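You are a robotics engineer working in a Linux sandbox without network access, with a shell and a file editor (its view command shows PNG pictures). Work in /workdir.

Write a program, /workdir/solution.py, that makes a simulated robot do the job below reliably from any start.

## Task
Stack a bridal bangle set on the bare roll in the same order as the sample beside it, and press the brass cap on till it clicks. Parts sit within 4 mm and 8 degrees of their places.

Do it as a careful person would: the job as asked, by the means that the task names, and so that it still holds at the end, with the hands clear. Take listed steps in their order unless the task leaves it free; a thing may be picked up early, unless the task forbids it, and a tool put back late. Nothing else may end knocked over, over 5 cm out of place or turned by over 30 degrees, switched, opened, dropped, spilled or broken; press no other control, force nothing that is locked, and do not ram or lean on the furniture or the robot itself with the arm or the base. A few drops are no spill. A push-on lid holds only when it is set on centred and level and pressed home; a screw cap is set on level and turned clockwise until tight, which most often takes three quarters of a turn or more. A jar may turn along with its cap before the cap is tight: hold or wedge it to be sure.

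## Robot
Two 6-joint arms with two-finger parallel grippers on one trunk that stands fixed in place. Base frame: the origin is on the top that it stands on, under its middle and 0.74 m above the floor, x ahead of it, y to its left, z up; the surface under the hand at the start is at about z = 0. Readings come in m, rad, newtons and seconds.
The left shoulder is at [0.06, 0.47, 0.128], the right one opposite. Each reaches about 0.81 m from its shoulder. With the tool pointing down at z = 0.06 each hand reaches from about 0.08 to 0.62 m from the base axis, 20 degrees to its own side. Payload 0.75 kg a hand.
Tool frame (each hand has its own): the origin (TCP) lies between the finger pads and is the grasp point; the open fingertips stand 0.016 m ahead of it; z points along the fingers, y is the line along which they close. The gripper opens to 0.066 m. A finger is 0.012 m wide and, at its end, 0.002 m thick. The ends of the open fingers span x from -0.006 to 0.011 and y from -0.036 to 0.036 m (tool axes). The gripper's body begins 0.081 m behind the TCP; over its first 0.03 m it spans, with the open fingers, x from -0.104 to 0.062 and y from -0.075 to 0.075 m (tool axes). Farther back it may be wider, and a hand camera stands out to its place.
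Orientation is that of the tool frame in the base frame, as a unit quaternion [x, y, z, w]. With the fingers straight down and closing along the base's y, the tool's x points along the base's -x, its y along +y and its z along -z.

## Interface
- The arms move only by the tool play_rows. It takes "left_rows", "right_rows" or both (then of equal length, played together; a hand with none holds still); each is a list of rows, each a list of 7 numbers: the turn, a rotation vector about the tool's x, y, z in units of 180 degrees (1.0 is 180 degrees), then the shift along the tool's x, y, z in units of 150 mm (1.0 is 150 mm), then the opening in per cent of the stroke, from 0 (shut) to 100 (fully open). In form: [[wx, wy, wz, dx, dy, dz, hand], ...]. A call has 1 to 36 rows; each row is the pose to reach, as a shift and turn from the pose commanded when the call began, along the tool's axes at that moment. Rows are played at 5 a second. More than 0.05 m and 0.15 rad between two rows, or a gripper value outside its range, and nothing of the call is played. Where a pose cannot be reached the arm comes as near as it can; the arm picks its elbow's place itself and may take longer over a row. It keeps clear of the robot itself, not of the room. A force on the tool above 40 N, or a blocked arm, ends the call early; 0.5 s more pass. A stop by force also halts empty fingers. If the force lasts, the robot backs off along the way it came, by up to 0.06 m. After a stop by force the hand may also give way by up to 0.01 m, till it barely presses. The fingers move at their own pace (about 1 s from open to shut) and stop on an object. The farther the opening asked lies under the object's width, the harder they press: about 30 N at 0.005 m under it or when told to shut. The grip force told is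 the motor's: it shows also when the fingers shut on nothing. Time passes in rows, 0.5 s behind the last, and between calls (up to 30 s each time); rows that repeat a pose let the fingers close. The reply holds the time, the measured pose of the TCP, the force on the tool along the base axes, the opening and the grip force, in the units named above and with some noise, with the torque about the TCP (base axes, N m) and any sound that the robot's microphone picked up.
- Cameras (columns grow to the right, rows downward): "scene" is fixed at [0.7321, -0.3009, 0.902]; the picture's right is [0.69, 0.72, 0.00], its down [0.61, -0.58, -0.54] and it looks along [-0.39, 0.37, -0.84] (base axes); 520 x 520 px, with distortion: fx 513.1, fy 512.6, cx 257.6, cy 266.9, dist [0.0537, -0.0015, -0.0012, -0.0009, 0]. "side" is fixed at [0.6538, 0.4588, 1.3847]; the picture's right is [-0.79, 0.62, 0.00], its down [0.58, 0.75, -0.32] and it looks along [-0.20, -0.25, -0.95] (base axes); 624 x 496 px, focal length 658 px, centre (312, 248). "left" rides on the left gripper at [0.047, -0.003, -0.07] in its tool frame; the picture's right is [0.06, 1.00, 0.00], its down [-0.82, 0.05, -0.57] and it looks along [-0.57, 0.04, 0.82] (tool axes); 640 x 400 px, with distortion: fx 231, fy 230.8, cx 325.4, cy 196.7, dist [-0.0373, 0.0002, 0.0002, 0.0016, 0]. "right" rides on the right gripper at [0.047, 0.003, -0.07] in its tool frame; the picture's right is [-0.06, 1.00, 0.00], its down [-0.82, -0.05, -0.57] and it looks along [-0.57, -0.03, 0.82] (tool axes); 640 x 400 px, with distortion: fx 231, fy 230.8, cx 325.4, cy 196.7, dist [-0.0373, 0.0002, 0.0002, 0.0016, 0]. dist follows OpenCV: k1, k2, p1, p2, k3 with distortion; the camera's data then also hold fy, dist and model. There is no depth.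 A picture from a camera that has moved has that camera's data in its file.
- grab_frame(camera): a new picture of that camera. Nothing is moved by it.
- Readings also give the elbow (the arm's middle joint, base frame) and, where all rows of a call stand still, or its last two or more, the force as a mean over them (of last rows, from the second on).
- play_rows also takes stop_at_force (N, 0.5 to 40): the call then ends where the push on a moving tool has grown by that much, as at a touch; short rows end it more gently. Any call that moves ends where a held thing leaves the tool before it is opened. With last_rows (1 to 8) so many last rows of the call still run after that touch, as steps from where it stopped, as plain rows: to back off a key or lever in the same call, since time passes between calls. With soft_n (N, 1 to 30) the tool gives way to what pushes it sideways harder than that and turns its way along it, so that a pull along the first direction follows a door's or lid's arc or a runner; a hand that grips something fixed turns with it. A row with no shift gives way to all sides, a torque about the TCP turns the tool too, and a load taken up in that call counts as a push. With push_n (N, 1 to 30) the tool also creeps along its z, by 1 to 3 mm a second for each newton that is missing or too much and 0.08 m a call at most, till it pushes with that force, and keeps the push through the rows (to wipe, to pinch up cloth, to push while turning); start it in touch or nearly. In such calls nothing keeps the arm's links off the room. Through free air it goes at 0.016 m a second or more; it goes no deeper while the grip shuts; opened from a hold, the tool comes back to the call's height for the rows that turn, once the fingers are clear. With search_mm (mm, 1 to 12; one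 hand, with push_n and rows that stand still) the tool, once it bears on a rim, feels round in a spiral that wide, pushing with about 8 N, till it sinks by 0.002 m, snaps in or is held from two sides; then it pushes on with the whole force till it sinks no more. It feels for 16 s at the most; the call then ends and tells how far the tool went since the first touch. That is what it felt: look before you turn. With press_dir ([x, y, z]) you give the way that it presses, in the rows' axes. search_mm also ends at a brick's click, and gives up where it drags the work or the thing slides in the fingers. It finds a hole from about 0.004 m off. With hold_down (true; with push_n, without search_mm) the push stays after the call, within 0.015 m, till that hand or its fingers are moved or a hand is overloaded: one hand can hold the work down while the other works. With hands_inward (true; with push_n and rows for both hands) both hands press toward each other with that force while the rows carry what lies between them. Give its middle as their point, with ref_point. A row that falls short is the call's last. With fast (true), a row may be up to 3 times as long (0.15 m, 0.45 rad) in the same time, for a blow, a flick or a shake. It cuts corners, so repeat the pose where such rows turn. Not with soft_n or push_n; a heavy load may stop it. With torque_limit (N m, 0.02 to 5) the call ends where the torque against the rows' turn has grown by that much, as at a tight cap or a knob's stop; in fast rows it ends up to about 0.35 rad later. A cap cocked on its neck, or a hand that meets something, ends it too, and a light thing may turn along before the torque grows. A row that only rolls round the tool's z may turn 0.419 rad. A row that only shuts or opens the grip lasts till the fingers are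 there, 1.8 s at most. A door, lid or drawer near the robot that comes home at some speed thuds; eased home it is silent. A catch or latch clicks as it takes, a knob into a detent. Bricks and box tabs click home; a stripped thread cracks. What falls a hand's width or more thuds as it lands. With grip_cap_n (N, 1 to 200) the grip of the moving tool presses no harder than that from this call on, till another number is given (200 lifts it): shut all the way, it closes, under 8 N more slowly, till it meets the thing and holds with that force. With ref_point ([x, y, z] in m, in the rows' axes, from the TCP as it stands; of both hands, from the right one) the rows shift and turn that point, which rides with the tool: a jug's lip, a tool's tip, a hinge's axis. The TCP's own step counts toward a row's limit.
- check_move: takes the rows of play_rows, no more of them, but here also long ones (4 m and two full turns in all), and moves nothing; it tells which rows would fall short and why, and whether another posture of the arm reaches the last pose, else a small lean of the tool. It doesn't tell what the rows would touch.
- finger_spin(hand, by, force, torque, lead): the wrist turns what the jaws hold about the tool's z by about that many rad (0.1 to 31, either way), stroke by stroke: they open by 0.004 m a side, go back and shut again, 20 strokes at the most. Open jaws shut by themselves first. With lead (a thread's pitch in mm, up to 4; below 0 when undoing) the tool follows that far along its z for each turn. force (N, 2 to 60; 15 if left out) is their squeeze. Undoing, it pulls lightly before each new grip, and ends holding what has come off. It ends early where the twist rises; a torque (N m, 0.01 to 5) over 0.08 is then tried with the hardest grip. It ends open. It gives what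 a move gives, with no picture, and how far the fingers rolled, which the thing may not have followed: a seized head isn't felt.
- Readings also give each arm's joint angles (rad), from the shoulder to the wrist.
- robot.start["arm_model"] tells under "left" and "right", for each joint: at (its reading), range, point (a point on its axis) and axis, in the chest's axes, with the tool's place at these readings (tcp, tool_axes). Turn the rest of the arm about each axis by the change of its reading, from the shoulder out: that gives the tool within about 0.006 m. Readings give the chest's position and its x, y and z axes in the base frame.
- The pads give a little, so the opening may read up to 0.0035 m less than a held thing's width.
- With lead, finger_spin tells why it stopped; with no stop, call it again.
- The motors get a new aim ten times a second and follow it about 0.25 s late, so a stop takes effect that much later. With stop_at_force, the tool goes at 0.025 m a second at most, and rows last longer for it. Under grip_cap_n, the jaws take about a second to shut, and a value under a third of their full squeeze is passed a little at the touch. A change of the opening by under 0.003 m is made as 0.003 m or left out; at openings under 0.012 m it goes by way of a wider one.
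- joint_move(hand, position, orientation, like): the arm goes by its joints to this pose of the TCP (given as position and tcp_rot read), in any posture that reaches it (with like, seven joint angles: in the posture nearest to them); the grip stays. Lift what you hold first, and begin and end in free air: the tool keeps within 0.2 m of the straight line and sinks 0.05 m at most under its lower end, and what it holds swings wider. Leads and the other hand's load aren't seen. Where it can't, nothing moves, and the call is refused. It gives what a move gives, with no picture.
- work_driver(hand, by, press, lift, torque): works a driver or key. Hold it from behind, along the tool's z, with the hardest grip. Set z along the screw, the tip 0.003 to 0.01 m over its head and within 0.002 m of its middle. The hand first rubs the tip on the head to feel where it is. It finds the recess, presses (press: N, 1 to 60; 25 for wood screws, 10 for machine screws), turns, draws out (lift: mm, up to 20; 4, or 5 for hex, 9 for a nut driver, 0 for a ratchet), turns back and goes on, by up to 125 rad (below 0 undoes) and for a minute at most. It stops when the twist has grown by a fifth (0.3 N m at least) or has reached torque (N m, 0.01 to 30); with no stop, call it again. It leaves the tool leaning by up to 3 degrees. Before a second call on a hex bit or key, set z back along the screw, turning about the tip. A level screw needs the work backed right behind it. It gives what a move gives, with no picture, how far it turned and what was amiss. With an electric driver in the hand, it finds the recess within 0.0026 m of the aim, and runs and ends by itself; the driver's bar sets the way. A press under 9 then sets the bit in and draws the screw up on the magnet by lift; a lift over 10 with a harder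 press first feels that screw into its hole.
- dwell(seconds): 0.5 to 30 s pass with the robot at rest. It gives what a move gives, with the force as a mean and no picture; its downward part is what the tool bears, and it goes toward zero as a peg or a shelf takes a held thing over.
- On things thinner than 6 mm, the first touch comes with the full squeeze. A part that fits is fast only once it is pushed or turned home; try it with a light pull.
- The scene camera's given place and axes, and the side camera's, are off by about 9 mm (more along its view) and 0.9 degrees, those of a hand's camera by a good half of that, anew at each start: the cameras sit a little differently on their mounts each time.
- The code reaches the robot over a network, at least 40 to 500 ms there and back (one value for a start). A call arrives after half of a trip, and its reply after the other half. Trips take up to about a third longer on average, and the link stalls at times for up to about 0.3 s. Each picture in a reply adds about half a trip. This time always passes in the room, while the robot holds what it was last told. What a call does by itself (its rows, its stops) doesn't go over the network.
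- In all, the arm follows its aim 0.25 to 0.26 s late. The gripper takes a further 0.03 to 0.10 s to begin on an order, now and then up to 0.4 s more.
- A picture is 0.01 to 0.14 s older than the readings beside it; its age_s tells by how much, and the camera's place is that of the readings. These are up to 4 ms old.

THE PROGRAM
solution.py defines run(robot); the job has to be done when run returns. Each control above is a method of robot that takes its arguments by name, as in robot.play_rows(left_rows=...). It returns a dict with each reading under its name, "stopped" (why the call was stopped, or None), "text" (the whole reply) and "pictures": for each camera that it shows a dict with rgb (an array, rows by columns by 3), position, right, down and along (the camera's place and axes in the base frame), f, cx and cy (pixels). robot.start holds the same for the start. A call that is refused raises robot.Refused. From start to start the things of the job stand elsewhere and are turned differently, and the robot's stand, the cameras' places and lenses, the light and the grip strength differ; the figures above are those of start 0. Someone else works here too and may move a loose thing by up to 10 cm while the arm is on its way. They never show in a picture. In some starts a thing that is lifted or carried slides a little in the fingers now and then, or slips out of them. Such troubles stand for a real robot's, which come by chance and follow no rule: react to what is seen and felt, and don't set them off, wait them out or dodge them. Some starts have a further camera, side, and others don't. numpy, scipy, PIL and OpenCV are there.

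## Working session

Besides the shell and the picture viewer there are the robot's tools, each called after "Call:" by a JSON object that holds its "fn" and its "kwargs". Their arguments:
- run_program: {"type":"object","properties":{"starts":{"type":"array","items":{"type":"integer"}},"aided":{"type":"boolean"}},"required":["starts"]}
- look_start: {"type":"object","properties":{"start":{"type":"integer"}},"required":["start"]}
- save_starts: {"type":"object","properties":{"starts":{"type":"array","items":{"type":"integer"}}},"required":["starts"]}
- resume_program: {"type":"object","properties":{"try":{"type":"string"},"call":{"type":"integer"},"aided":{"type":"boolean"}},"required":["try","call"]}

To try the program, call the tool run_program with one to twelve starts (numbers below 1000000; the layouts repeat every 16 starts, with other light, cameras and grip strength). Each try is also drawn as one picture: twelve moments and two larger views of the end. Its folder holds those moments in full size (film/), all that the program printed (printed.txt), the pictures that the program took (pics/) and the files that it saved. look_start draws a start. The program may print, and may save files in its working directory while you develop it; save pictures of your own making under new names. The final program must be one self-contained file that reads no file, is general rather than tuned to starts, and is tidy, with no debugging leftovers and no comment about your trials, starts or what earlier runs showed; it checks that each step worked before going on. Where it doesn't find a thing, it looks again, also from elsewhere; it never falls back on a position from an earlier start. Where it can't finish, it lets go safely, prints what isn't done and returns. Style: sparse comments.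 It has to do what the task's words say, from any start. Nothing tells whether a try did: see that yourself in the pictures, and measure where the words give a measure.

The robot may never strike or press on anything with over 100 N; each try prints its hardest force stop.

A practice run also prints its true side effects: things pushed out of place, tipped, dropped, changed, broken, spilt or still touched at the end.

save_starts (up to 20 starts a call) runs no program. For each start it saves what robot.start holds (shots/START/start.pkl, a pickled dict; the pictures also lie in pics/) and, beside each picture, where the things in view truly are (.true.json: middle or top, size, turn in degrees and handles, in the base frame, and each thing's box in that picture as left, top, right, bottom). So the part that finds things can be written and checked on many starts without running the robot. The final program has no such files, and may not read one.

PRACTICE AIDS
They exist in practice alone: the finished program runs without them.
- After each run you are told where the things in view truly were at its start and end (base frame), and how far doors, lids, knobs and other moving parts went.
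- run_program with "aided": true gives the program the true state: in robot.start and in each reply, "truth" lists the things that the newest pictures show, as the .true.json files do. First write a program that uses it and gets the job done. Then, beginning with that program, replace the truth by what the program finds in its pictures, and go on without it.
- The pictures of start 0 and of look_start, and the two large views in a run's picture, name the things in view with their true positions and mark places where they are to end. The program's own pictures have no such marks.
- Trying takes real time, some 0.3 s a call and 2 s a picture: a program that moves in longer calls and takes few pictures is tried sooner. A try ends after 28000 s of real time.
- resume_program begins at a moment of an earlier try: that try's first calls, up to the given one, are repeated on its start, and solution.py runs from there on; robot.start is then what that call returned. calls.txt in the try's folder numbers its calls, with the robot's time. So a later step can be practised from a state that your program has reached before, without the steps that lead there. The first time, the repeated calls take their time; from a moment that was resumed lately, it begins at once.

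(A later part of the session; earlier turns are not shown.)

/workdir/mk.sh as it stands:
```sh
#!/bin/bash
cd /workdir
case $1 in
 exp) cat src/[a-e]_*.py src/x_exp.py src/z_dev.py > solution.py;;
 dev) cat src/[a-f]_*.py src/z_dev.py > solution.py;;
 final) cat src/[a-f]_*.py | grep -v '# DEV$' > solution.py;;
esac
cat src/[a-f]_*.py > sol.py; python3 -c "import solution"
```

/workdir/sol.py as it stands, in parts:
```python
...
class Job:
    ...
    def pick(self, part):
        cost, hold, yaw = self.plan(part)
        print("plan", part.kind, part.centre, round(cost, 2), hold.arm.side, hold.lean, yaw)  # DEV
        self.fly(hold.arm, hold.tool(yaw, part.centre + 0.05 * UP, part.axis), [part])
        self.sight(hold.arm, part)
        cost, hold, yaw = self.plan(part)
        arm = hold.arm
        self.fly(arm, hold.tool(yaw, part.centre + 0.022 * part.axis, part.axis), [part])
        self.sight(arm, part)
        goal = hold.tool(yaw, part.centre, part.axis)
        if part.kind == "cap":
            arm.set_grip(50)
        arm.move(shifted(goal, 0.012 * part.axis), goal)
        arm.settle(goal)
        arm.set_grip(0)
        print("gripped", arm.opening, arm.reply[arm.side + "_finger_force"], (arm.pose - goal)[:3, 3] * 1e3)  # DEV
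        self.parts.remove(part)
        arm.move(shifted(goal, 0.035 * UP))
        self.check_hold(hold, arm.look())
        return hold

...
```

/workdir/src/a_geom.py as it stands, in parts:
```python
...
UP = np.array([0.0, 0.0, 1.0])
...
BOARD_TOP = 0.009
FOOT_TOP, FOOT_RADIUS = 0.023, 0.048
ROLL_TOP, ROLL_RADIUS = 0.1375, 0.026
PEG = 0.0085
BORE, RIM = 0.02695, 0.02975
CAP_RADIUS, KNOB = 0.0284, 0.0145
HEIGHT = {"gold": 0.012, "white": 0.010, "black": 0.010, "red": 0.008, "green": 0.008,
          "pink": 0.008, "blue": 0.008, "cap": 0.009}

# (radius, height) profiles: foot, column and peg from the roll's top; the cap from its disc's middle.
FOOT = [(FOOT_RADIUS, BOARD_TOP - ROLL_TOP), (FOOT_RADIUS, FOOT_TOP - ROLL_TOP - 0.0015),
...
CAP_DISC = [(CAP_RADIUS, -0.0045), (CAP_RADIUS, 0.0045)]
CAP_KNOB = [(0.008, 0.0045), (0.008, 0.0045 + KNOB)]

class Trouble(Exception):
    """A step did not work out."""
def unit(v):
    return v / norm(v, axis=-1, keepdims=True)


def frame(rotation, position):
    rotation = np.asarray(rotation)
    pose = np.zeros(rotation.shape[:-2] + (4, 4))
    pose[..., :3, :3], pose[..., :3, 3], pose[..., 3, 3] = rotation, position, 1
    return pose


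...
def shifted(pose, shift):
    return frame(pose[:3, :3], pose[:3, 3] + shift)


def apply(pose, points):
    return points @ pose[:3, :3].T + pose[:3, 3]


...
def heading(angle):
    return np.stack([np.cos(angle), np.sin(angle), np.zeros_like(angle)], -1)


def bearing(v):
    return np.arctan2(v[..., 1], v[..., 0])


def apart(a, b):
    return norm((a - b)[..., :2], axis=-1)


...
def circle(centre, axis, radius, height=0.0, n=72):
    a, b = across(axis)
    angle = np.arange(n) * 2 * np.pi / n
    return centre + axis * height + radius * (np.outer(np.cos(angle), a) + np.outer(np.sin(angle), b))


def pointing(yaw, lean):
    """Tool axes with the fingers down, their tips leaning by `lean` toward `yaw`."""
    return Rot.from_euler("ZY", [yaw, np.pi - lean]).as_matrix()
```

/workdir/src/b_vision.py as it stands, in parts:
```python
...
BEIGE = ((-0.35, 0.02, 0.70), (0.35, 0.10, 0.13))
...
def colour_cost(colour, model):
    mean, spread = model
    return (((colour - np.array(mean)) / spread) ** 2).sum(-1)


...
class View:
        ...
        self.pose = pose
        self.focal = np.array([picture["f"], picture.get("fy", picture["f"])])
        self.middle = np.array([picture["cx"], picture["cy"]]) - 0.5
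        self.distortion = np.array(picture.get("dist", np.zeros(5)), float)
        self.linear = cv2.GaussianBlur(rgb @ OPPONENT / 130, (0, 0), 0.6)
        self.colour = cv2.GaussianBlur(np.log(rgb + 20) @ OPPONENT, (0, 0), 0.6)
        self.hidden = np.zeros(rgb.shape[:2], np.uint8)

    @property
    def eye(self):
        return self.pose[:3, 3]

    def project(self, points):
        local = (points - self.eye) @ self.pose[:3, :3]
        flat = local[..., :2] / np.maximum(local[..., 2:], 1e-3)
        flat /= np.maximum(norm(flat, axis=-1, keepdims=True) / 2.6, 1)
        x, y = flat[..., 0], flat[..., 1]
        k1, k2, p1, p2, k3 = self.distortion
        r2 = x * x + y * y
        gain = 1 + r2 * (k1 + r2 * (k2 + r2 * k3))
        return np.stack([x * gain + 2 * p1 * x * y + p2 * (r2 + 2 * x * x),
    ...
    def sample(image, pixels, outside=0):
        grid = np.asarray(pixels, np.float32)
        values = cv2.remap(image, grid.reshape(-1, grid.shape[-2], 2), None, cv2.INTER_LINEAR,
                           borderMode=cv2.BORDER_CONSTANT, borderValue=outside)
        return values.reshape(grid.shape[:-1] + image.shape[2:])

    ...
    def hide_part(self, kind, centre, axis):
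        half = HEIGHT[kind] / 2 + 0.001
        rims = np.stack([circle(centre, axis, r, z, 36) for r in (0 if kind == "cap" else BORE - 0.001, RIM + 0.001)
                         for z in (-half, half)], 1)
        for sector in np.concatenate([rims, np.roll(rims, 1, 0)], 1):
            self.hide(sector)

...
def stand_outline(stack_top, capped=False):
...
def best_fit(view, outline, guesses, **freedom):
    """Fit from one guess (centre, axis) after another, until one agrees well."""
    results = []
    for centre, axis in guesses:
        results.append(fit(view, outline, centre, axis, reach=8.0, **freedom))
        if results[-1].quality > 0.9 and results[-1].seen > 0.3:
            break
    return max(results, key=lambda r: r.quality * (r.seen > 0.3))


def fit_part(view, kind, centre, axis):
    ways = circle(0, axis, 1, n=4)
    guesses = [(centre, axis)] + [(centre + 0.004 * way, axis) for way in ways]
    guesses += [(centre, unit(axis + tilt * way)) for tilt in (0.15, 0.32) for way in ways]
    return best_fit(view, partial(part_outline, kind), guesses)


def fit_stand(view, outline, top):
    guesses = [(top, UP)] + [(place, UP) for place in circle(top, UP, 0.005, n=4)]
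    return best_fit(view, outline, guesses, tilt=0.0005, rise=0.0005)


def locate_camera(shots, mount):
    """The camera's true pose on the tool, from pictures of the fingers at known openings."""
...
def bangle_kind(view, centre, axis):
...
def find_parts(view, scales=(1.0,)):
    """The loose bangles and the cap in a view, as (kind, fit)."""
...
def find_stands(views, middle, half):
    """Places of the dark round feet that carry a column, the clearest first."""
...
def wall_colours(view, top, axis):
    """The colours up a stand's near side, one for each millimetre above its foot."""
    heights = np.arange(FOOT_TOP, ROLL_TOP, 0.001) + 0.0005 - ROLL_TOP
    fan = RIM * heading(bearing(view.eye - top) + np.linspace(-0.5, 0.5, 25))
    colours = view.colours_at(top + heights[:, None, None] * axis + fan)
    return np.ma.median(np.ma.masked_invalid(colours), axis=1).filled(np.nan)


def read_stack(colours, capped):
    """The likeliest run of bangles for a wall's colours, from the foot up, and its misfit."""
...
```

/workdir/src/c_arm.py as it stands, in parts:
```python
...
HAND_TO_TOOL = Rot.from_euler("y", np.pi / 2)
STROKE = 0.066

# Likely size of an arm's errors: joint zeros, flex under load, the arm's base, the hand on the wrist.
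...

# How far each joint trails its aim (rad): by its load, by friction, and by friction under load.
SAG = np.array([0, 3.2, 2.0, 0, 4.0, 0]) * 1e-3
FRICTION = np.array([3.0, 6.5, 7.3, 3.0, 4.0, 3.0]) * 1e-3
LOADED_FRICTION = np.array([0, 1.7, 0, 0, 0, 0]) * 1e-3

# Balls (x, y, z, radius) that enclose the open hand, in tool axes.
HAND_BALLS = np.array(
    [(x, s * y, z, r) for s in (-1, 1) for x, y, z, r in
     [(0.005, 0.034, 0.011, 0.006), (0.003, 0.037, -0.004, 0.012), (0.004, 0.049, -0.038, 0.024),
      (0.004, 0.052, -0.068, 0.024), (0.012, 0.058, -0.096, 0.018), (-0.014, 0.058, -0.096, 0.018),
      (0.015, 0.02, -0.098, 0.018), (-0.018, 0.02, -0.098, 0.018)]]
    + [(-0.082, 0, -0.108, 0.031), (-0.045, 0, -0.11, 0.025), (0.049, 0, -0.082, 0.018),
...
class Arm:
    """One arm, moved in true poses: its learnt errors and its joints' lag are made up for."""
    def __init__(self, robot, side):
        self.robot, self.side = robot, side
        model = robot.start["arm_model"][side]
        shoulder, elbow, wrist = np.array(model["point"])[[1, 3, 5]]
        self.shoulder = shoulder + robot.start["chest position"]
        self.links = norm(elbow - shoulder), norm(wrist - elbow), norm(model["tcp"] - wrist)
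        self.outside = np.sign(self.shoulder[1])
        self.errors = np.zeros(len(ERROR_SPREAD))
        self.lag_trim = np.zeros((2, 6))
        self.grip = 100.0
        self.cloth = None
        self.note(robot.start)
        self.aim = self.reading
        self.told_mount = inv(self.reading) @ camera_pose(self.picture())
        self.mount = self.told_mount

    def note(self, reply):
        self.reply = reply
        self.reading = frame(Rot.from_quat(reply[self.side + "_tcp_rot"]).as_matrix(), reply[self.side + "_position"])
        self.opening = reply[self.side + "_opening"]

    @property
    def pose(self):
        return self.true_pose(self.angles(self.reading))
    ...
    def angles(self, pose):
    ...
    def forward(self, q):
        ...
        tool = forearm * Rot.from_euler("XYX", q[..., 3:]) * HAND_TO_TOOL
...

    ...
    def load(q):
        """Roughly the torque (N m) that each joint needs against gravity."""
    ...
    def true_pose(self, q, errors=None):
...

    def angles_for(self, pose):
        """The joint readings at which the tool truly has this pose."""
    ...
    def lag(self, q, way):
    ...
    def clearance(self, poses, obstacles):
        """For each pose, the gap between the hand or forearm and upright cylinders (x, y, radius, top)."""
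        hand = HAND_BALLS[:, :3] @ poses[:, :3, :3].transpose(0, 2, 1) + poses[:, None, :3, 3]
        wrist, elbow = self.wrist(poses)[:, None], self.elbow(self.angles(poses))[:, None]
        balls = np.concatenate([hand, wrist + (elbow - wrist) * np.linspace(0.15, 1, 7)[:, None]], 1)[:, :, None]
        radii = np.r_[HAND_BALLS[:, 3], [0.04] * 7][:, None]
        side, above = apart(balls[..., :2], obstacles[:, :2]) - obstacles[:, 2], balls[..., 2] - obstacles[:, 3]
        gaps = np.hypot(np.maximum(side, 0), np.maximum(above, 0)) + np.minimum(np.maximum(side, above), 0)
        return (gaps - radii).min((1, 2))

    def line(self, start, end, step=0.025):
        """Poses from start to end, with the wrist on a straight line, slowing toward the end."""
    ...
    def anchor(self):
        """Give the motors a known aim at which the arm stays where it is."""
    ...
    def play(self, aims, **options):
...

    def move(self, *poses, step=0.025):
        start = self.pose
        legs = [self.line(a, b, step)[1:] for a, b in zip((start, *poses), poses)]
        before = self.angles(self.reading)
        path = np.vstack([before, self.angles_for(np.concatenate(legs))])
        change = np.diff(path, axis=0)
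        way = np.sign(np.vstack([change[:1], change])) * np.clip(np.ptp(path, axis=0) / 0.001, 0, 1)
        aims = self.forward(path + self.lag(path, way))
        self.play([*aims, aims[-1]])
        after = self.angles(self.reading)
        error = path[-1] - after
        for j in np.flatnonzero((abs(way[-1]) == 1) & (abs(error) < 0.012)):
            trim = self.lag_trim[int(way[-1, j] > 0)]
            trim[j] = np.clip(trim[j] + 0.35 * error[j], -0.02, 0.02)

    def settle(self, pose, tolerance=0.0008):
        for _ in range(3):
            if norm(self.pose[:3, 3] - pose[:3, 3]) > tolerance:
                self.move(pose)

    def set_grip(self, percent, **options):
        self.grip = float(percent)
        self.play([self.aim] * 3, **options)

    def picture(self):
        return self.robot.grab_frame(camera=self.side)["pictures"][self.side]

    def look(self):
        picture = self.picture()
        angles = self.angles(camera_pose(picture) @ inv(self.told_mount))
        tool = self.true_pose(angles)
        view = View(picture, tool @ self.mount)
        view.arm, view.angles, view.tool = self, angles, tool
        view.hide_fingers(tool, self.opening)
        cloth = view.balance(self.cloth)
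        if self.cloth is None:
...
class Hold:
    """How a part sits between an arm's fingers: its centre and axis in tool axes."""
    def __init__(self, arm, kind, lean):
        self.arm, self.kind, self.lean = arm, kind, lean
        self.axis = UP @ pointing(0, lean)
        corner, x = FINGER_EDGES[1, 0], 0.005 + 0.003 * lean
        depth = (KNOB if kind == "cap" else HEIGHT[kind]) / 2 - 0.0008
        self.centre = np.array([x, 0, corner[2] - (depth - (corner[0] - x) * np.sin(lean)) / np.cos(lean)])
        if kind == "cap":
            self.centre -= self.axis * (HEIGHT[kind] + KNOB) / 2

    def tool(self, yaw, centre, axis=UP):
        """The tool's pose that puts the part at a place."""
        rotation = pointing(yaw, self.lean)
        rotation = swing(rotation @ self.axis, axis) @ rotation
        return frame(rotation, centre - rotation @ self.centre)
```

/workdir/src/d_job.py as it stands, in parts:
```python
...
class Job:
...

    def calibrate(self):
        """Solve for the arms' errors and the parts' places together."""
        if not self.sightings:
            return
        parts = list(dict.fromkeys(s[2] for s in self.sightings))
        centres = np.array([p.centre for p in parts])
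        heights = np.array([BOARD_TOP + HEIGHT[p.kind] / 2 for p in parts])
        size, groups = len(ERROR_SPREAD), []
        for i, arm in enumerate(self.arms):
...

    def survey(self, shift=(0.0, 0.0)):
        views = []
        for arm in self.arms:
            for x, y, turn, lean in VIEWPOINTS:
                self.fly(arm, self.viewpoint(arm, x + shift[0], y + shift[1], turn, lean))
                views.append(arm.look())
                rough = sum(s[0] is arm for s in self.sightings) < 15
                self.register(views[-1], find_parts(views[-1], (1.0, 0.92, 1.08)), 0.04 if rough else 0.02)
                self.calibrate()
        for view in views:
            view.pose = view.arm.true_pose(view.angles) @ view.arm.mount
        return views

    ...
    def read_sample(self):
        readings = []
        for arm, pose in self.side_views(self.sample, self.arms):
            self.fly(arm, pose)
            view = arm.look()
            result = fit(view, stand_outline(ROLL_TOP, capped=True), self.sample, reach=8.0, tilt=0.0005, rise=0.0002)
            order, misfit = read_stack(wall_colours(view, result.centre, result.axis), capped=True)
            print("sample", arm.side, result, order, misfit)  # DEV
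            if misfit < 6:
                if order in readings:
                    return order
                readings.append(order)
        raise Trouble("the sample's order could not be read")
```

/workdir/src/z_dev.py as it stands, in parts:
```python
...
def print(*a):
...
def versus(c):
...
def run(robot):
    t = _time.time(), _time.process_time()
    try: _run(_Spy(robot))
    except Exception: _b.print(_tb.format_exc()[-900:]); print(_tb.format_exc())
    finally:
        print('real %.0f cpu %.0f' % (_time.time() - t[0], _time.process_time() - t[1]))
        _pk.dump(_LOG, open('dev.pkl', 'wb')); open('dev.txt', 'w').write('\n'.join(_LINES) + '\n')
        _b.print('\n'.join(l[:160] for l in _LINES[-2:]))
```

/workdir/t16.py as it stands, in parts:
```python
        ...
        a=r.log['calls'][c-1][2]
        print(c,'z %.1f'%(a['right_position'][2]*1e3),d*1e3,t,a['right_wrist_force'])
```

View /workdir/v/o.png

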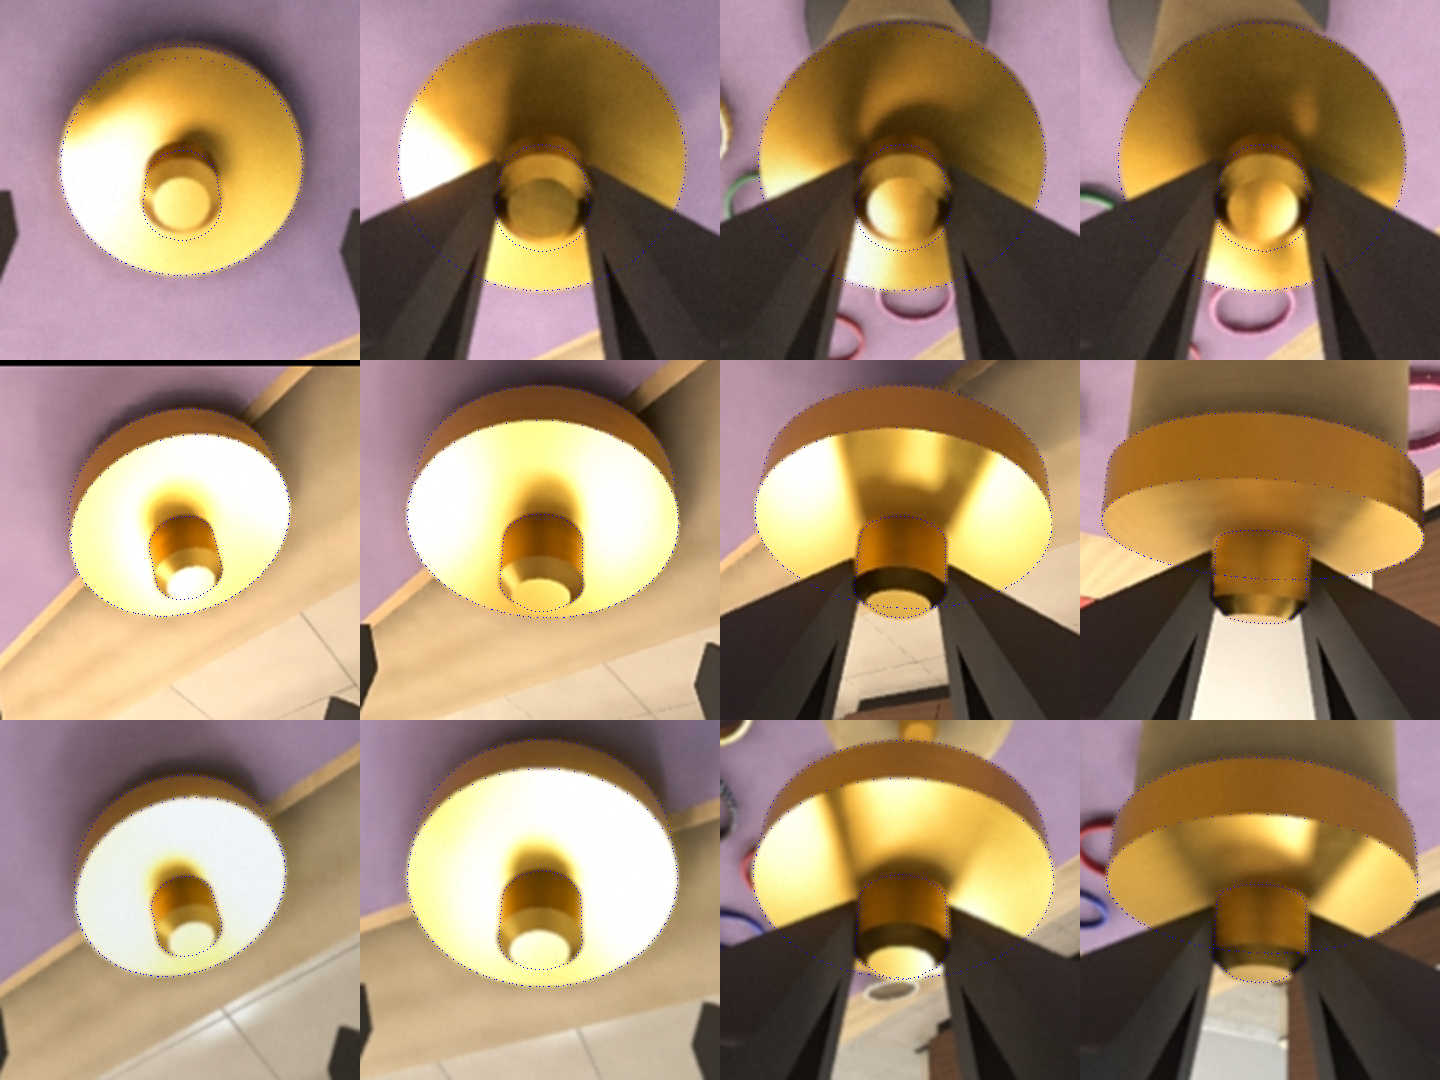

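```bash
cd /workdir && python3 - <<'EOF'
p='src/a_geom.py'; s=open(p).read()
s=s.replace("CAP_RADIUS, KNOB = 0.0284, 0.0145","CAP_RADIUS, KNOB_RADIUS, KNOB = 0.0284, 0.0085, 0.011")
s=s.replace("CAP_KNOB = [(0.008, 0.0045), (0.008, 0.0045 + KNOB)]","CAP_KNOB = [(KNOB_RADIUS, 0.0045), (KNOB_RADIUS, 0.0045 + KNOB), (0.005, 0.0185)]")
open(p,'w').write(s)

p='src/c_arm.py'; s=open(p).read()
s=s.replace('''LOADED_FRICTION = np.array([0, 1.7, 0, 0, 0, 0]) * 1e-3
''','''LOADED_FRICTION = np.array([0, 1.7, 0, 0, 0, 0]) * 1e-3
COMPLIANCE = np.array([3.0, 3.1, 2.5, 8.0, 8.0, 8.0]) * 1e-3
''').replace("STROKE = 0.066\n","")
s=s.replace("by its load, by friction, and by friction under load.","by its load, by friction, by friction under load, and per N m of push.")
s=s.replace('''        self.cloth = None
''','''        self.hold = self.cloth = None
        self.heard = ""
''')
s=s.replace('''        self.opening = reply[self.side + "_opening"]
''','''        self.opening = reply[self.side + "_opening"]
        self.push = reply[self.side + "_wrist_force"][2]
        self.heard += str(reply.get("heard") or "")
''')
s=s.replace('''        hand = HAND_BALLS[:, :3] @''','''        own = HAND_BALLS
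        if self.hold:
            own = np.vstack([own, np.c_[circle(self.hold.centre, self.hold.axis, 0.024, n=12), [0.008] * 12]])
        hand = own[:, :3] @''').replace("np.r_[HAND_BALLS[:, 3],","np.r_[own[:, 3],")
a=s.index("    def move(");b=s.index("    def set_grip(")
s=s[:a]+'''    def move(self, *poses, step=0.025):
        legs = [self.line(a, b, step)[1:] for a, b in zip((self.pose, *poses), poses)]
        path = np.vstack([self.angles(self.reading), self.angles_for(np.concatenate(legs))])
        change = np.diff(path, axis=0)
        way = np.sign(np.vstack([change[:1], change])) * np.clip(np.ptp(path, axis=0) / 0.001, 0, 1)
        aims = self.forward(path + self.lag(path, way))
        self.play([*aims, aims[-1]])
        error = path[-1] - self.angles(self.reading)
        for j in np.flatnonzero((abs(way[-1]) == 1) & (abs(error) < 0.012)):
            trim = self.lag_trim[int(way[-1, j] > 0)]
            trim[j] = np.clip(trim[j] + 0.35 * error[j], -0.02, 0.02)
        if norm((self.pose - poses[-1])[:3, 3]) > 0.008:
            self.anchor()

    def approach(self, goal, run_up, tolerance):
        """Come in to a pose; after a miss, draw back and come in again, since the joints stick."""
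        allowance = np.zeros(3)
        for _ in range(4):
            self.move(shifted(goal, run_up + allowance), shifted(goal, allowance))
            miss = (goal - self.pose)[:3, 3]
            if abs(miss).max() < tolerance:
                return
            allowance += np.clip(miss / 2, -0.001, 0.001)
            tolerance *= 1.3
        raise Trouble(f"the {self.side} hand did not get to its place")

    def press(self, pose, force):
        """Aim past a pose by as much as the joints give under a push straight down."""
        q = self.angles_for(pose)
        way = np.clip((q - self.angles_for(shifted(pose, 0.005 * UP))) / 0.001, -1, 1)
        levers = (self.forward(q + 1e-5 * np.eye(6)) - self.forward(q))[:, 2, 3] / 1e-5
        aim = self.forward(q + self.lag(q, way) - COMPLIANCE * levers * force)
        self.play([*self.line(self.aim, aim, 0.002), aim])

'''+s[b:]
s=s.replace('''    def set_grip(self, percent, **options):
        self.grip = float(percent)
        self.play([self.aim] * 3, **options)
''','''    def set_grip(self, percent):
        self.grip = float(percent)
        self.play([self.aim] * 3)

    def let_go(self):
        self.hold = None
        self.set_grip(100)
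''')
s=s.replace('''        depth = (KNOB if kind == "cap" else HEIGHT[kind]) / 2 - 0.0008
''','''        self.width = 2 * (KNOB_RADIUS if kind == "cap" else RIM)
        depth = KNOB / 2 - 0.0012 if kind == "cap" else HEIGHT[kind] / 2 - 0.0008
''')
s=s.replace('''    def tool(self, yaw''','''    @property
    def firm(self):
        return -0.004 < self.arm.opening - self.width < 0.002

    def tool(self, yaw''')
open(p,'w').write(s)

p='src/d_job.py'; s=open(p).read()
a=s.index("    def calibrate(");b=s.index("    def survey(")
calib=s[a:b]
s='''

# ---------------------------------------------------------------- the bench

SAFE_HEIGHT = 0.22
MAST = (0.0, 0.0, 0.05, 1.0)
BOARD = (0.0, 0.0, 2.0, BOARD_TOP)

# Viewpoints over an arm's half of the bench: x, y toward its own side, turn outward from the arm's line, lean.
VIEWPOINTS = [(0.30, 0.22, 0.2, 0.0), (0.24, 0.12, 1.0, -0.1), (0.30, 0.04, 0.1, 0.1), (0.42, 0.08, 0.8, 0.0),
              (0.38, 0.20, -0.8, 0.0), (0.46, 0.26, 0.4, -0.2), (0.47, 0.40, -1.3, 0.1), (0.42, 0.44, 0.1, -0.25),
              (0.28, 0.34, 0.5, 0.35)]
FURTHER_VIEWPOINTS = [(0.24, 0.26, 0.0, -0.3), (0.18, 0.16, 0.0, -0.3), (0.26, 0.02, 0.5, -0.2),
                      (0.38, 0.00, 0.0, -0.2), (0.52, 0.10, 0.3, -0.2), (0.38, 0.18, 0.6, -0.3),
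                      (0.54, 0.30, 0.0, -0.3), (0.38, 0.38, 0.0, -0.3), (0.52, 0.52, 0.0, -0.3),
                      (0.46, 0.68, 0.0, -0.3), (0.32, 0.58, 0.0, -0.3)]


class Part:
    """A loose bangle or the cap, where it lies."""

    def __init__(self, centre):
        self.centre, self.axis = centre, UP
        self.votes = Counter()

    @property
    def kind(self):
        return self.votes.most_common(1)[0][0]


class Bench:
    """The two arms and what they know of the things around them."""

    def __init__(self, robot):
        self.arms = [Arm(robot, side) for side in ("left", "right")]
        self.parts, self.sightings = [], []
        self.roll = self.sample = self.middle = None

    def obstacles(self, skip=()):
        found = [MAST] + [(*arm.shoulder[:2], 0.1, 0.1) for arm in self.arms]
        if self.sample is not None:
            found += [(*self.sample[:2], 0.034, 0.165), (*self.sample[:2], 0.072, 0.045)]
        if self.roll is not None and "roll" not in skip:
            found += [(*self.roll[:2], 0.033, ROLL_TOP + PEG), (*self.roll[:2], FOOT_RADIUS, FOOT_TOP)]
        found += [(*part.centre[:2], RIM, part.centre[2] + (0.018 if part.kind == "cap" else 0.008))
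                  for part in self.parts if part not in skip]
        return np.array(found)

    @staticmethod
    def raised(arm, pose, height):
        """The pose lifted to a height, leaning outward and drawn in as far as the reach demands."""
        pose = shifted(pose, UP * max(height - pose[2, 3], 0))
        out = heading(bearing(pose[:3, 3] - arm.shoulder))
        tip = Rot.from_rotvec(np.cross(out, UP) * 0.03).as_matrix()
        for _ in range(30):
            q = arm.angles_for(pose)
            if q[2] > 0.42 and q[4] < 2.05:
                break
            pose = frame(tip @ pose[:3, :3], pose[:3, 3] - out * 0.003)
        return pose

    def travel(self, arm, goal, skip=()):
        """Go to a pose by the first route that is clear; a part is carried low while it can be."""
        start, obstacles = arm.pose, np.vstack([self.obstacles(skip), BOARD])
        ends = np.array([start, goal])
        end_gaps = arm.clearance(ends, obstacles)
        routes = [[goal]]
        if arm.hold and apart(start[:3, 3], goal[:3, 3]) > 0.11 and goal[2, 3] > start[2, 3]:
            beside = shifted(goal, 0.1 * heading(bearing(start[:3, 3] - goal[:3, 3])) + 0.02 * UP)
            routes.insert(0, [shifted(beside, (0.075 - beside[2, 3]) * UP), beside, goal])
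        for height in (0.1, 0.19, SAFE_HEIGHT):
            up, over = self.raised(arm, start, height), self.raised(arm, goal, height)
            routes += [[over, goal], [up, goal], [up, over, goal]]

        def margin(route):
            poses = np.concatenate([arm.line(a, b, 0.012) for a, b in zip([start] + route, route)])
            needed = (end_gaps + 0.15 * norm(poses[:, None, :3, 3] - ends[:, :3, 3], axis=2)).min(1)
            gaps = arm.clearance(poses, obstacles) - np.minimum(needed - 0.003, 0.025)
            return min(gaps.min(), 0) + 0.1 * min(arm.freedom(arm.angles_for(poses)).min() + 0.15, 0)

        arm.move(*max(routes, key=margin))

    def park(self, arm):
        rest = frame(pointing(0, 0), arm.shoulder + [0.28, 0, 0.13])
        if norm(arm.pose[:3, 3] - rest[:3, 3]) > 0.04:
            self.travel(arm, rest)

    def fly(self, arm, goal, skip=()):
        for other in self.arms:
            if other is not arm:
                self.park(other)
        self.travel(arm, goal, skip)

    def viewpoint(self, arm, x, y, turn, lean):
        place = np.array([x, y * arm.outside, SAFE_HEIGHT + 0.015])
        yaw = bearing(place - arm.shoulder)
        place[:2] = (arm.shoulder + np.clip(apart(place, arm.shoulder), 0.25, 0.62) * heading(yaw))[:2]
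        return self.raised(arm, frame(pointing(yaw + turn * arm.outside, lean), place), 0)

    def locate_fingers(self, arm):
        for viewpoint in VIEWPOINTS[::-1]:
            self.fly(arm, self.viewpoint(arm, *viewpoint))
            shots = []
            for percent in (80, 100):
                arm.set_grip(percent)
                shots.append((arm.picture(), arm.opening))
            mount = locate_camera(shots, arm.told_mount)
            if mount is not None:
                arm.mount = mount
                return
        raise Trouble(f"the {arm.side} camera does not show its fingers")

    def register(self, view):
        """Enter a view's parts as sightings to calibrate with."""
        tolerance = 0.04 if sum(s[0] is view.arm for s in self.sightings) < 15 else 0.02
        for kind, result in find_parts(view, (1.0, 0.92, 1.08)):
            ray = result.centre - view.eye
            place = view.eye + ray * (BOARD_TOP + HEIGHT[kind] / 2 - view.eye[2]) / ray[2]
            part = min(self.parts, key=lambda p: apart(p.centre, place), default=None)
            if part is None or norm(np.cross(part.centre - view.eye, unit(ray))) > tolerance:
                part = Part(place)
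                self.parts.append(part)
            part.votes[kind] += 1
            self.sightings.append((view.arm, view.angles, part, apply(inv(view.pose), result.centre)))
        self.calibrate()

'''+calib+'''    def refresh(self, view):
        """Bring the list of loose parts up to date with a view."""
        seen, new = [], []
        for kind, result in find_parts(view):
            part = min(self.parts, key=lambda p: apart(p.centre, result.centre), default=None)
            if part is None or part in seen or apart(part.centre, result.centre) > 0.015:
                part = Part(result.centre)
                new.append(part)
                print("new", kind, result, versus(result.centre))  # DEV
            part.votes[kind] += 1
            seen.append(part)
        self.parts = [p for p in self.parts if p in seen or all(apart(p.centre, n.centre) > 0.03 for n in new)] + new
        self.drop_phantoms()

    def drop_phantoms(self):
        self.parts = [p for p in self.parts if min(apart(p.centre, top) for top in (self.roll, self.sample)) > 0.05]

    def survey(self, arms, viewpoints, enter):
        """Look from several viewpoints, enter the parts seen, and find the two stands."""
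        views = []
        for arm, viewpoint in product(arms, viewpoints):
            pose = self.viewpoint(arm, *viewpoint)
            if arm.clearance(pose[None], self.obstacles())[0] > 0.02:
                self.fly(arm, pose)
                views.append(arm.look())
                if arm.hold:
                    views[-1].hide_part(arm.hold.kind, *arm.hold.place(views[-1].tool))
                enter(views[-1])
        for view in views:
            view.pose = view.arm.true_pose(view.angles) @ view.arm.mount
        if views:
            self.locate_stands(views)

    def look_around(self, arm, spot):
        x, y = spot[0], spot[1] * arm.outside
        self.survey([arm], [(x + 0.03, y + 0.06, -0.4, -0.2), (x + 0.03, y - 0.06, 0.6, -0.2), (x - 0.05, y, 0.1, -0.2)],
                    self.refresh)

    def locate_stands(self, views):
        """Tell the bare roll from the sample by the colours of their sides."""
        found = {}
        for top in find_stands(views, np.mean([view.eye for view in views], 0), 0.45)[:4]:
            walls = [wall_colours(v, top, UP) for v in views if 0.08 < apart(v.eye, top) < 0.35]
            walls = np.vstack(walls + [np.zeros((1, 3))])
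            walls = walls[~np.isnan(walls[:, 0])]
            bare = colour_cost(walls, BEIGE) < 9
            banded = ~bare & (norm(walls[:, 1:], axis=1) > 0.5)
            print("stand", top, bare.mean(), banded.mean())  # DEV
            if bare.mean() > 0.6:
                found.setdefault("roll", top)
            elif banded.mean() > 0.25:
                nearer = self.middle is not None and apart(top, self.roll) < apart(top, self.sample)
                found.setdefault("roll" if nearer else "sample", top)
        self.roll, self.sample = found.get("roll", self.roll), found.get("sample", self.sample)

    def explore(self):
        for arm in self.arms:
            arm.anchor()
        for arm in self.arms[::-1]:
            self.locate_fingers(arm)
        for viewpoints in (VIEWPOINTS, FURTHER_VIEWPOINTS):
            self.survey(self.arms, viewpoints, self.register)
            if self.roll is not None and self.sample is not None and self.parts:
                self.middle = np.median([part.centre for part in self.parts], 0)
                self.drop_phantoms()
                for p in self.parts: print(dict(p.votes), p.centre, versus(p.centre))  # DEV
                return
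        raise Trouble("the roll, the sample and the bangles were not all found")

    def side_views(self, top, arms):
        """Pictures of a stand's side from one clear place after another, the easiest first."""
        options = []
        for (rank, arm), yaw in product(enumerate(arms), np.arange(24) * np.pi / 12):
            pose = frame(pointing(yaw, 0.5), np.r_[top[:2], 0.135] - 0.095 * heading(yaw))
            q = arm.angles_for(pose)
            if arm.freedom(q) > 0 and arm.clearance(pose[None], self.obstacles())[0] > 0.02:
                options.append((rank + abs(q[3]) + abs(q[5]) - min(arm.freedom(q), 0.4) * 3, yaw, arm, pose))
        used = []
        for _, yaw, arm, pose in sorted(options, key=lambda option: option[0]):
            if len(used) < 5 and all(np.cos(yaw - other) < 0.9 for other in used):
                used.append(yaw)
                self.fly(arm, pose)
                yield arm.look()
'''
open(p,'w').write(s)
p='src/c_arm.py'; s=open(p).read()
s=s.replace('''    def tool(self, yaw''','''    def place(self, tool):
        return apply(tool, self.centre), tool[:3, :3] @ self.axis

    def tool(self, yaw''')
open(p,'w').write(s)
EOF
cat > src/e_work.py <<'EOF'


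# ---------------------------------------------------------------- the job

IMPOSSIBLE = 100
ATTEMPTS = 7


class Job(Bench):
    def __init__(self, robot):
        super().__init__(robot)
        self.order, self.stacked, self.clicked = [], [], False
        self.arm = self.arms[0]
        self.tried = []

    def stack_top(self):
        return FOOT_TOP + sum(HEIGHT[kind] for kind in self.stacked)

    def depth(self, hold):
        """Where a part is let go, from the roll's top: on its seat, or as low as the palm allows."""
        if hold.kind == "cap":
            return HEIGHT["cap"] / 2
        lean = np.arccos(-hold.axis[2])
        room = (hold.centre[2] + 0.067) / np.cos(lean) - max(PEG + 0.005 * np.tan(lean), 0.022 * np.tan(lean))
        return max(self.stack_top() + HEIGHT[hold.kind] / 2 + 0.0015 - ROLL_TOP, -room)

    # ---- planning

    def best_yaw(self, hold, centre, axis, heights, skip, shunned=()):
        """The cost of the handiest way to turn the tool about a part at a place, and that turn."""
        arm = hold.arm
        yaws = bearing(centre - arm.shoulder) + np.arange(-8, 9) * 0.2
        poses = np.array([shifted(pose, UP * z) for pose in (hold.tool(yaw, centre, axis) for yaw in yaws)
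                          for z in heights])
        q = arm.angles_for(poses)
        freedom, gap = arm.freedom(q), arm.clearance(poses, self.obstacles(skip))
        cost = (0.3 * abs(q[:, 3]) + 0.1 * abs(q[:, 5]) + 2 * np.maximum(0.3 - freedom, 0)
                + 40 * np.maximum(0.02 - gap, 0) + IMPOSSIBLE * ((freedom < 0) | (gap < 0.002)))
        cost = cost.reshape(len(yaws), -1).max(1) + sum(0.3 * (np.cos(yaws - yaw) > 0.95) for yaw in shunned)
        return min(zip(cost, yaws))

    def yaw_at_roll(self, hold):
        return self.best_yaw(hold, self.roll, UP, (self.depth(hold), 0.03), ["roll"])

    def plan(self, part):
        """The cost, hold and turn with which an arm best takes a part and brings it onto the roll."""
        options = [(np.inf, None, None)]
        for arm, lean in product(self.arms, np.arange(0.08, 0.9, 0.08)):
            if apart(part.centre, arm.shoulder) < 0.76:
                hold = Hold(arm, part.kind, lean)
                taking, yaw = self.best_yaw(hold, part.centre, part.axis, (0, 0.05), [part], self.tried)
                # Seen from straight above, a part hardly shows how it is tilted.
                viewing = max(lean - 0.24, 4 * (0.24 - lean))
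                options.append((taking * (1 + (taking > IMPOSSIBLE)) + self.yaw_at_roll(hold)[0] + viewing, hold, yaw))
        return min(options, key=lambda option: option[0])

    # ---- looking

    def read_sample(self):
        readings = []
        for _ in range(2):
            for view in self.side_views(self.sample, self.arms):
                result = fit_stand(view, stand_outline(ROLL_TOP, capped=True), self.sample)
                order, misfit = read_stack(wall_colours(view, result.centre, UP), capped=True)
                print("sample", view.arm.side, result.centre, round(result.quality, 2), "".join(k[:2] for k in order), round(misfit, 2))  # DEV
                if result.quality > 0.45 and misfit < 5:
                    self.sample = result.centre
                    if order in readings:
                        return order
                    readings.append(order)
            self.survey(self.arms, VIEWPOINTS, self.refresh)
        raise Trouble("the sample's order could not be read")

    def read_roll(self):
        """See what is on the roll; anything but the expected has to be read twice."""
        readings = [self.stacked]
        for _ in range(2):
            for view in self.side_views(self.roll, sorted(self.arms, key=lambda arm: arm is not self.arm)):
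                if not self.sight_roll(view):
                    break
                order, misfit = read_stack(wall_colours(view, self.roll, UP), self.clicked)
                print("stack", "".join(k[:2] for k in order), round(misfit, 2), "" if order == self.stacked else "UNEXPECTED")  # DEV
                if misfit < 5.5 and order == self.order[:len(order)]:
                    if order in readings:
                        return order
                    readings.append(order)
            self.look_around(self.arm, self.roll)
        raise Trouble("what is on the roll does not match the sample")

    def sight_roll(self, view):
        result = fit_stand(view, stand_outline(self.stack_top(), self.clicked), self.roll)
        print("roll", (result.centre - self.roll) * 1e3, result.centre, round(result.quality, 2), round(result.seen, 2))  # DEV
        if result.quality > 0.55:
            self.roll = result.centre
        return result.quality > 0.55

    def sight_part(self, view, part):
        kind = part.kind
        result = fit_part(view, kind, part.centre, part.axis)
        print("sight", kind, (result.centre - part.centre) * 1e3, result.centre, result.axis, round(result.quality, 2), round(result.seen, 2))  # DEV
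        if result.quality < 0.6:
            self.parts.remove(part)
            raise Trouble(f"the {NAMES[kind]} is not where it was")
        part.centre, part.axis = result.centre, result.axis if result.axis[2] < np.cos(0.07) else UP
        seen = kind if kind == "cap" else bangle_kind(view, result.centre, result.axis) or kind
        if seen != kind: print("UNEXPECTED kind", seen)  # DEV
        part.votes[seen] += 3
        if part.kind != kind:
            raise Trouble(f"the bangle is {seen}, not {kind}")

    def sight_hold(self):
        """Measure how the held part sits, and return the view with that part masked."""
        hold, view = self.arm.hold, self.arm.look()
        result = fit_part(view, hold.kind, *hold.place(view.tool))
        print("held", hold.kind, hold.arm.opening, (apply(inv(view.tool), result.centre) - hold.centre) * 1e3, np.degrees(np.cross(hold.axis, result.axis @ view.tool[:3, :3])), round(result.quality, 2), round(result.seen, 2))  # DEV
        if not hold.firm or result.quality < 0.6:
            raise Trouble(f"the {NAMES[hold.kind]} does not sit in the fingers")
        hold.centre, hold.axis = apply(inv(view.tool), result.centre), result.axis @ view.tool[:3, :3]
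        view.hide_part(hold.kind, result.centre, result.axis)
        return view

    def find(self, kind):
        for viewpoints in ([], VIEWPOINTS, FURTHER_VIEWPOINTS):
            self.survey(self.arms, viewpoints, self.refresh)
            known = [part for part in self.parts if part.kind == kind]
            if known:
                return min(known, key=lambda part: self.plan(part)[0] + 10 * (part.votes[kind] < 2))
        raise Trouble(f"no loose {NAMES[kind]} is to be seen")

    # ---- handling

    def pick(self, part):
        for height in (0.05, 0.022):
            cost, hold, yaw = self.plan(part)
            if cost > 2 * IMPOSSIBLE:
                self.parts.remove(part)
                raise Trouble(f"the {NAMES[part.kind]} cannot be reached")
            print("plan", part.kind, part.centre, round(cost, 2), hold.arm.side, round(hold.lean, 2), round(yaw, 2))  # DEV
            arm = self.arm = hold.arm
            self.fly(arm, hold.tool(yaw, part.centre + height * part.axis, part.axis), [part])
            view = arm.look()
            if height < 0.05:
                self.tried.append(yaw)
            self.sight_part(view, part)
            if height == 0.05:
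                self.refresh(view)
        if part.kind == "cap":
            arm.set_grip(50)
        goal = hold.tool(yaw, part.centre, part.axis)
        arm.approach(goal, 0.012 * part.axis, 0.0013)
        arm.set_grip(0)
        print("gripped", arm.opening, arm.reply[arm.side + "_finger_force"], (arm.pose - goal)[:3, 3] * 1e3, arm.push)  # DEV
        self.parts = [other for other in self.parts if other is not part]
        if not hold.firm:
            raise Trouble(f"the fingers missed the {NAMES[part.kind]}")
        arm.hold = hold
        arm.move(shifted(goal, 0.04 * UP))
        self.sight_hold()

    def centre_over_roll(self, heights):
        """Bring the held part over the roll, measuring both in the same pictures; return the tool's turn."""
        arm, hold = self.arm, self.arm.hold
        height = heights[0]
        for _ in range(7):
            cost, yaw = self.yaw_at_roll(hold)
            if cost > IMPOSSIBLE:
                raise Trouble(f"the {arm.side} arm cannot reach the roll with this hold")
            self.fly(arm, hold.tool(yaw, self.roll + height * UP))
            view = self.sight_hold()
            if not self.sight_roll(view):
                self.look_around(arm, self.roll)
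                height = heights[0]
                continue
            centre, axis = hold.place(view.tool)
            if height == heights[1] and norm(centre - self.roll - height * UP) < 0.003 and axis[2] > np.cos(0.05):
                return yaw
            height = heights[1]
        raise Trouble(f"the {NAMES[hold.kind]} could not be centred over the roll")

    def thread(self):
        arm, hold = self.arm, self.arm.hold
        yaw = self.centre_over_roll((0.03, 0.012))
        depth = self.depth(hold)
        arm.move(hold.tool(yaw, self.roll + 0.005 * UP), hold.tool(yaw, self.roll - 0.006 * UP), step=0.005)
        centre, axis = hold.place(self.sight_hold().tool)
        print("entered", (centre - self.roll) * 1e3, axis, arm.push)  # DEV
        if norm(centre - self.roll + 0.006 * UP) > 0.005 or axis[2] < np.cos(0.17):
            arm.move(shifted(arm.pose, 0.035 * UP))
            raise Trouble(f"the {NAMES[hold.kind]} caught on the roll's head")
        arm.move(hold.tool(yaw, self.roll + depth * UP), step=0.008)
        print("down", (hold.place(arm.pose)[0] - self.roll - depth * UP) * 1e3, round(depth, 4), arm.reply[arm.side + "_wrist_force"])  # DEV
        arm.let_go()
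        self.stacked.append(hold.kind)
        arm.move(hold.tool(yaw, self.roll + 0.03 * UP))

    def press_cap(self):
        arm, hold = self.arm, self.arm.hold
        seat = hold.tool(self.centre_over_roll((0.055, 0.022)), self.roll + self.depth(hold) * UP)
        arm.approach(shifted(seat, (PEG + 0.001) * UP), 0.005 * UP, 0.001)
        arm.heard = ""
        for force in (0, 8, 14, 20, 25, 29, 33, 37):
            arm.press(seat, force)
            off = (arm.pose - seat)[:3, 3]
            print("press", force, off * 1e3, arm.reply[arm.side + "_wrist_force"], arm.heard)  # DEV
            self.clicked = "snap" in arm.heard or "click" in arm.heard
            if self.clicked or arm.push > 33 or norm(off[:2]) > 0.006 or (force > 10 and off[2] > 0.005):
                break
        arm.press(seat, 0)
        if not self.clicked:
            arm.move(shifted(seat, 0.02 * UP))
            raise Trouble("the cap did not click")
        arm.let_go()
        arm.move(shifted(seat, 0.045 * UP))

    def put_down(self):
        """Lay the held part on a free spot of the board, if possible within reach of both arms."""
        arm, hold = self.arm, self.arm.hold
        spots = self.middle + np.array(list(product(np.arange(-0.1, 0.081, 0.02), np.arange(-0.3, 0.301, 0.02), [0])))
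        spots[:, 2] = BOARD_TOP + HEIGHT[hold.kind] / 2 + 0.002
        things = self.obstacles()
        room = (apart(spots[:, None, :2], things[:, :2]) - things[:, 2]).min(1) - RIM
        stretch = np.max([apart(spots, each.shoulder) for each in self.arms], 0)
        for spot in spots[np.argsort(np.maximum(stretch, 0.6) - 10 * np.minimum(room, 0.025))]:
            cost, yaw = self.best_yaw(hold, spot, UP, (0, 0.05), [])
            if cost < IMPOSSIBLE:
                self.fly(arm, hold.tool(yaw, spot + 0.05 * UP))
                arm.move(hold.tool(yaw, spot), step=0.008)
                arm.let_go()
                return
        raise Trouble(f"there is no place to lay the {NAMES[hold.kind]} down")

    def free_hand(self):
        """Let go safely and rise; return the spot where the hand was."""
        arm = self.arm
        if arm.hold and arm.opening > 0.005:
            self.put_down()
        elif arm.grip < 100:
            arm.let_go()
        spot = arm.pose[:3, 3]
        arm.move(self.raised(arm, arm.pose, spot[2] + 0.03), self.raised(arm, arm.pose, SAFE_HEIGHT))
        return spot

    def add_next(self):
        """Put the next bangle, or at last the cap, on the roll, and check the outcome."""
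        kind = (self.order + ["cap"])[len(self.stacked)]
        part = self.find(kind)
        try:
            self.pick(part)
            self.press_cap() if kind == "cap" else self.thread()
        except Trouble as trouble:
            print(f"Trying again: {trouble}.")
            self.look_around(self.arm, self.free_hand())
        self.stacked = self.read_roll()

    def work(self):
        self.explore()
        self.order = self.read_sample()
        attempts = Counter()
        while not self.clicked:
            level = len(self.stacked)
            attempts[level] += 1
            if attempts[level] > ATTEMPTS:
                raise Trouble("too many attempts failed")
            if attempts[level] == 1:
                self.tried = []
            self.add_next()
        if self.stacked != self.order:
            raise Trouble("the finished roll does not match the sample")

    def undone(self):
        missing = [NAMES[kind] for kind in self.order[len(self.stacked):]] if self.order else ["all bangles"]
        return ", ".join(missing + ([] if self.clicked else [NAMES["cap"]]))
EOF
cat > src/f_run.py <<'EOF'


def run(robot):
    job = Job(robot)
    closing = [partial(job.park, arm) for arm in job.arms]
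    try:
        job.work()
        print("Done: the bangles match the sample, and the cap clicked home.")
    except (Trouble, robot.Refused) as trouble:
        print(f"Not done: {trouble}. Still to go on the roll: {job.undone()}.")
        closing.insert(0, job.free_hand)
    for step in closing:
        try:
            step()
        except (Trouble, robot.Refused) as trouble:
            print(f"Could not clear the hands: {trouble}.")
EOF
python3 - <<'EOF'
p='src/a_geom.py'; s=open(p).read()
s=s.replace('''"blue": 0.008, "cap": 0.009}
''','''"blue": 0.008, "cap": 0.009}
NAMES = {kind: "brass cap" if kind == "cap" else kind + " bangle" for kind in HEIGHT}
''')
open(p,'w').write(s)
p='src/b_vision.py'; s=open(p).read()
s=s.replace("if results[-1].quality > 0.9 and results[-1].seen > 0.3:","if results[-1].quality > 0.9:").replace("key=lambda r: r.quality * (r.seen > 0.3))","key=lambda result: result.quality)")
open(p,'w').write(s)
p='src/z_dev.py'; s=open(p).read()
s=s.replace("_b.print('\\n'.join(l[:160] for l in _LINES[-2:]))","_b.print('\\n'.join(l[:160] for l in _LINES if any(w in l for w in ('Trying', 'one:', 'Could', 'UNEXP', 'REFUSED', 'real '))))")
open(p,'w').write(s)
EOF
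tail -3 src/z_dev.py; ./mk.sh dev
```

```text
        print('real %.0f cpu %.0f' % (_time.time() - t[0], _time.process_time() - t[1]))
        _pk.dump(_LOG, open('dev.pkl', 'wb')); open('dev.txt', 'w').write('\n'.join(_LINES) + '\n')
        _b.print('\n'.join(l[:160] for l in _LINES if any(w in l for w in ('Trying', 'one:', 'Could', 'UNEXP', 'REFUSED', 'real '))))
```

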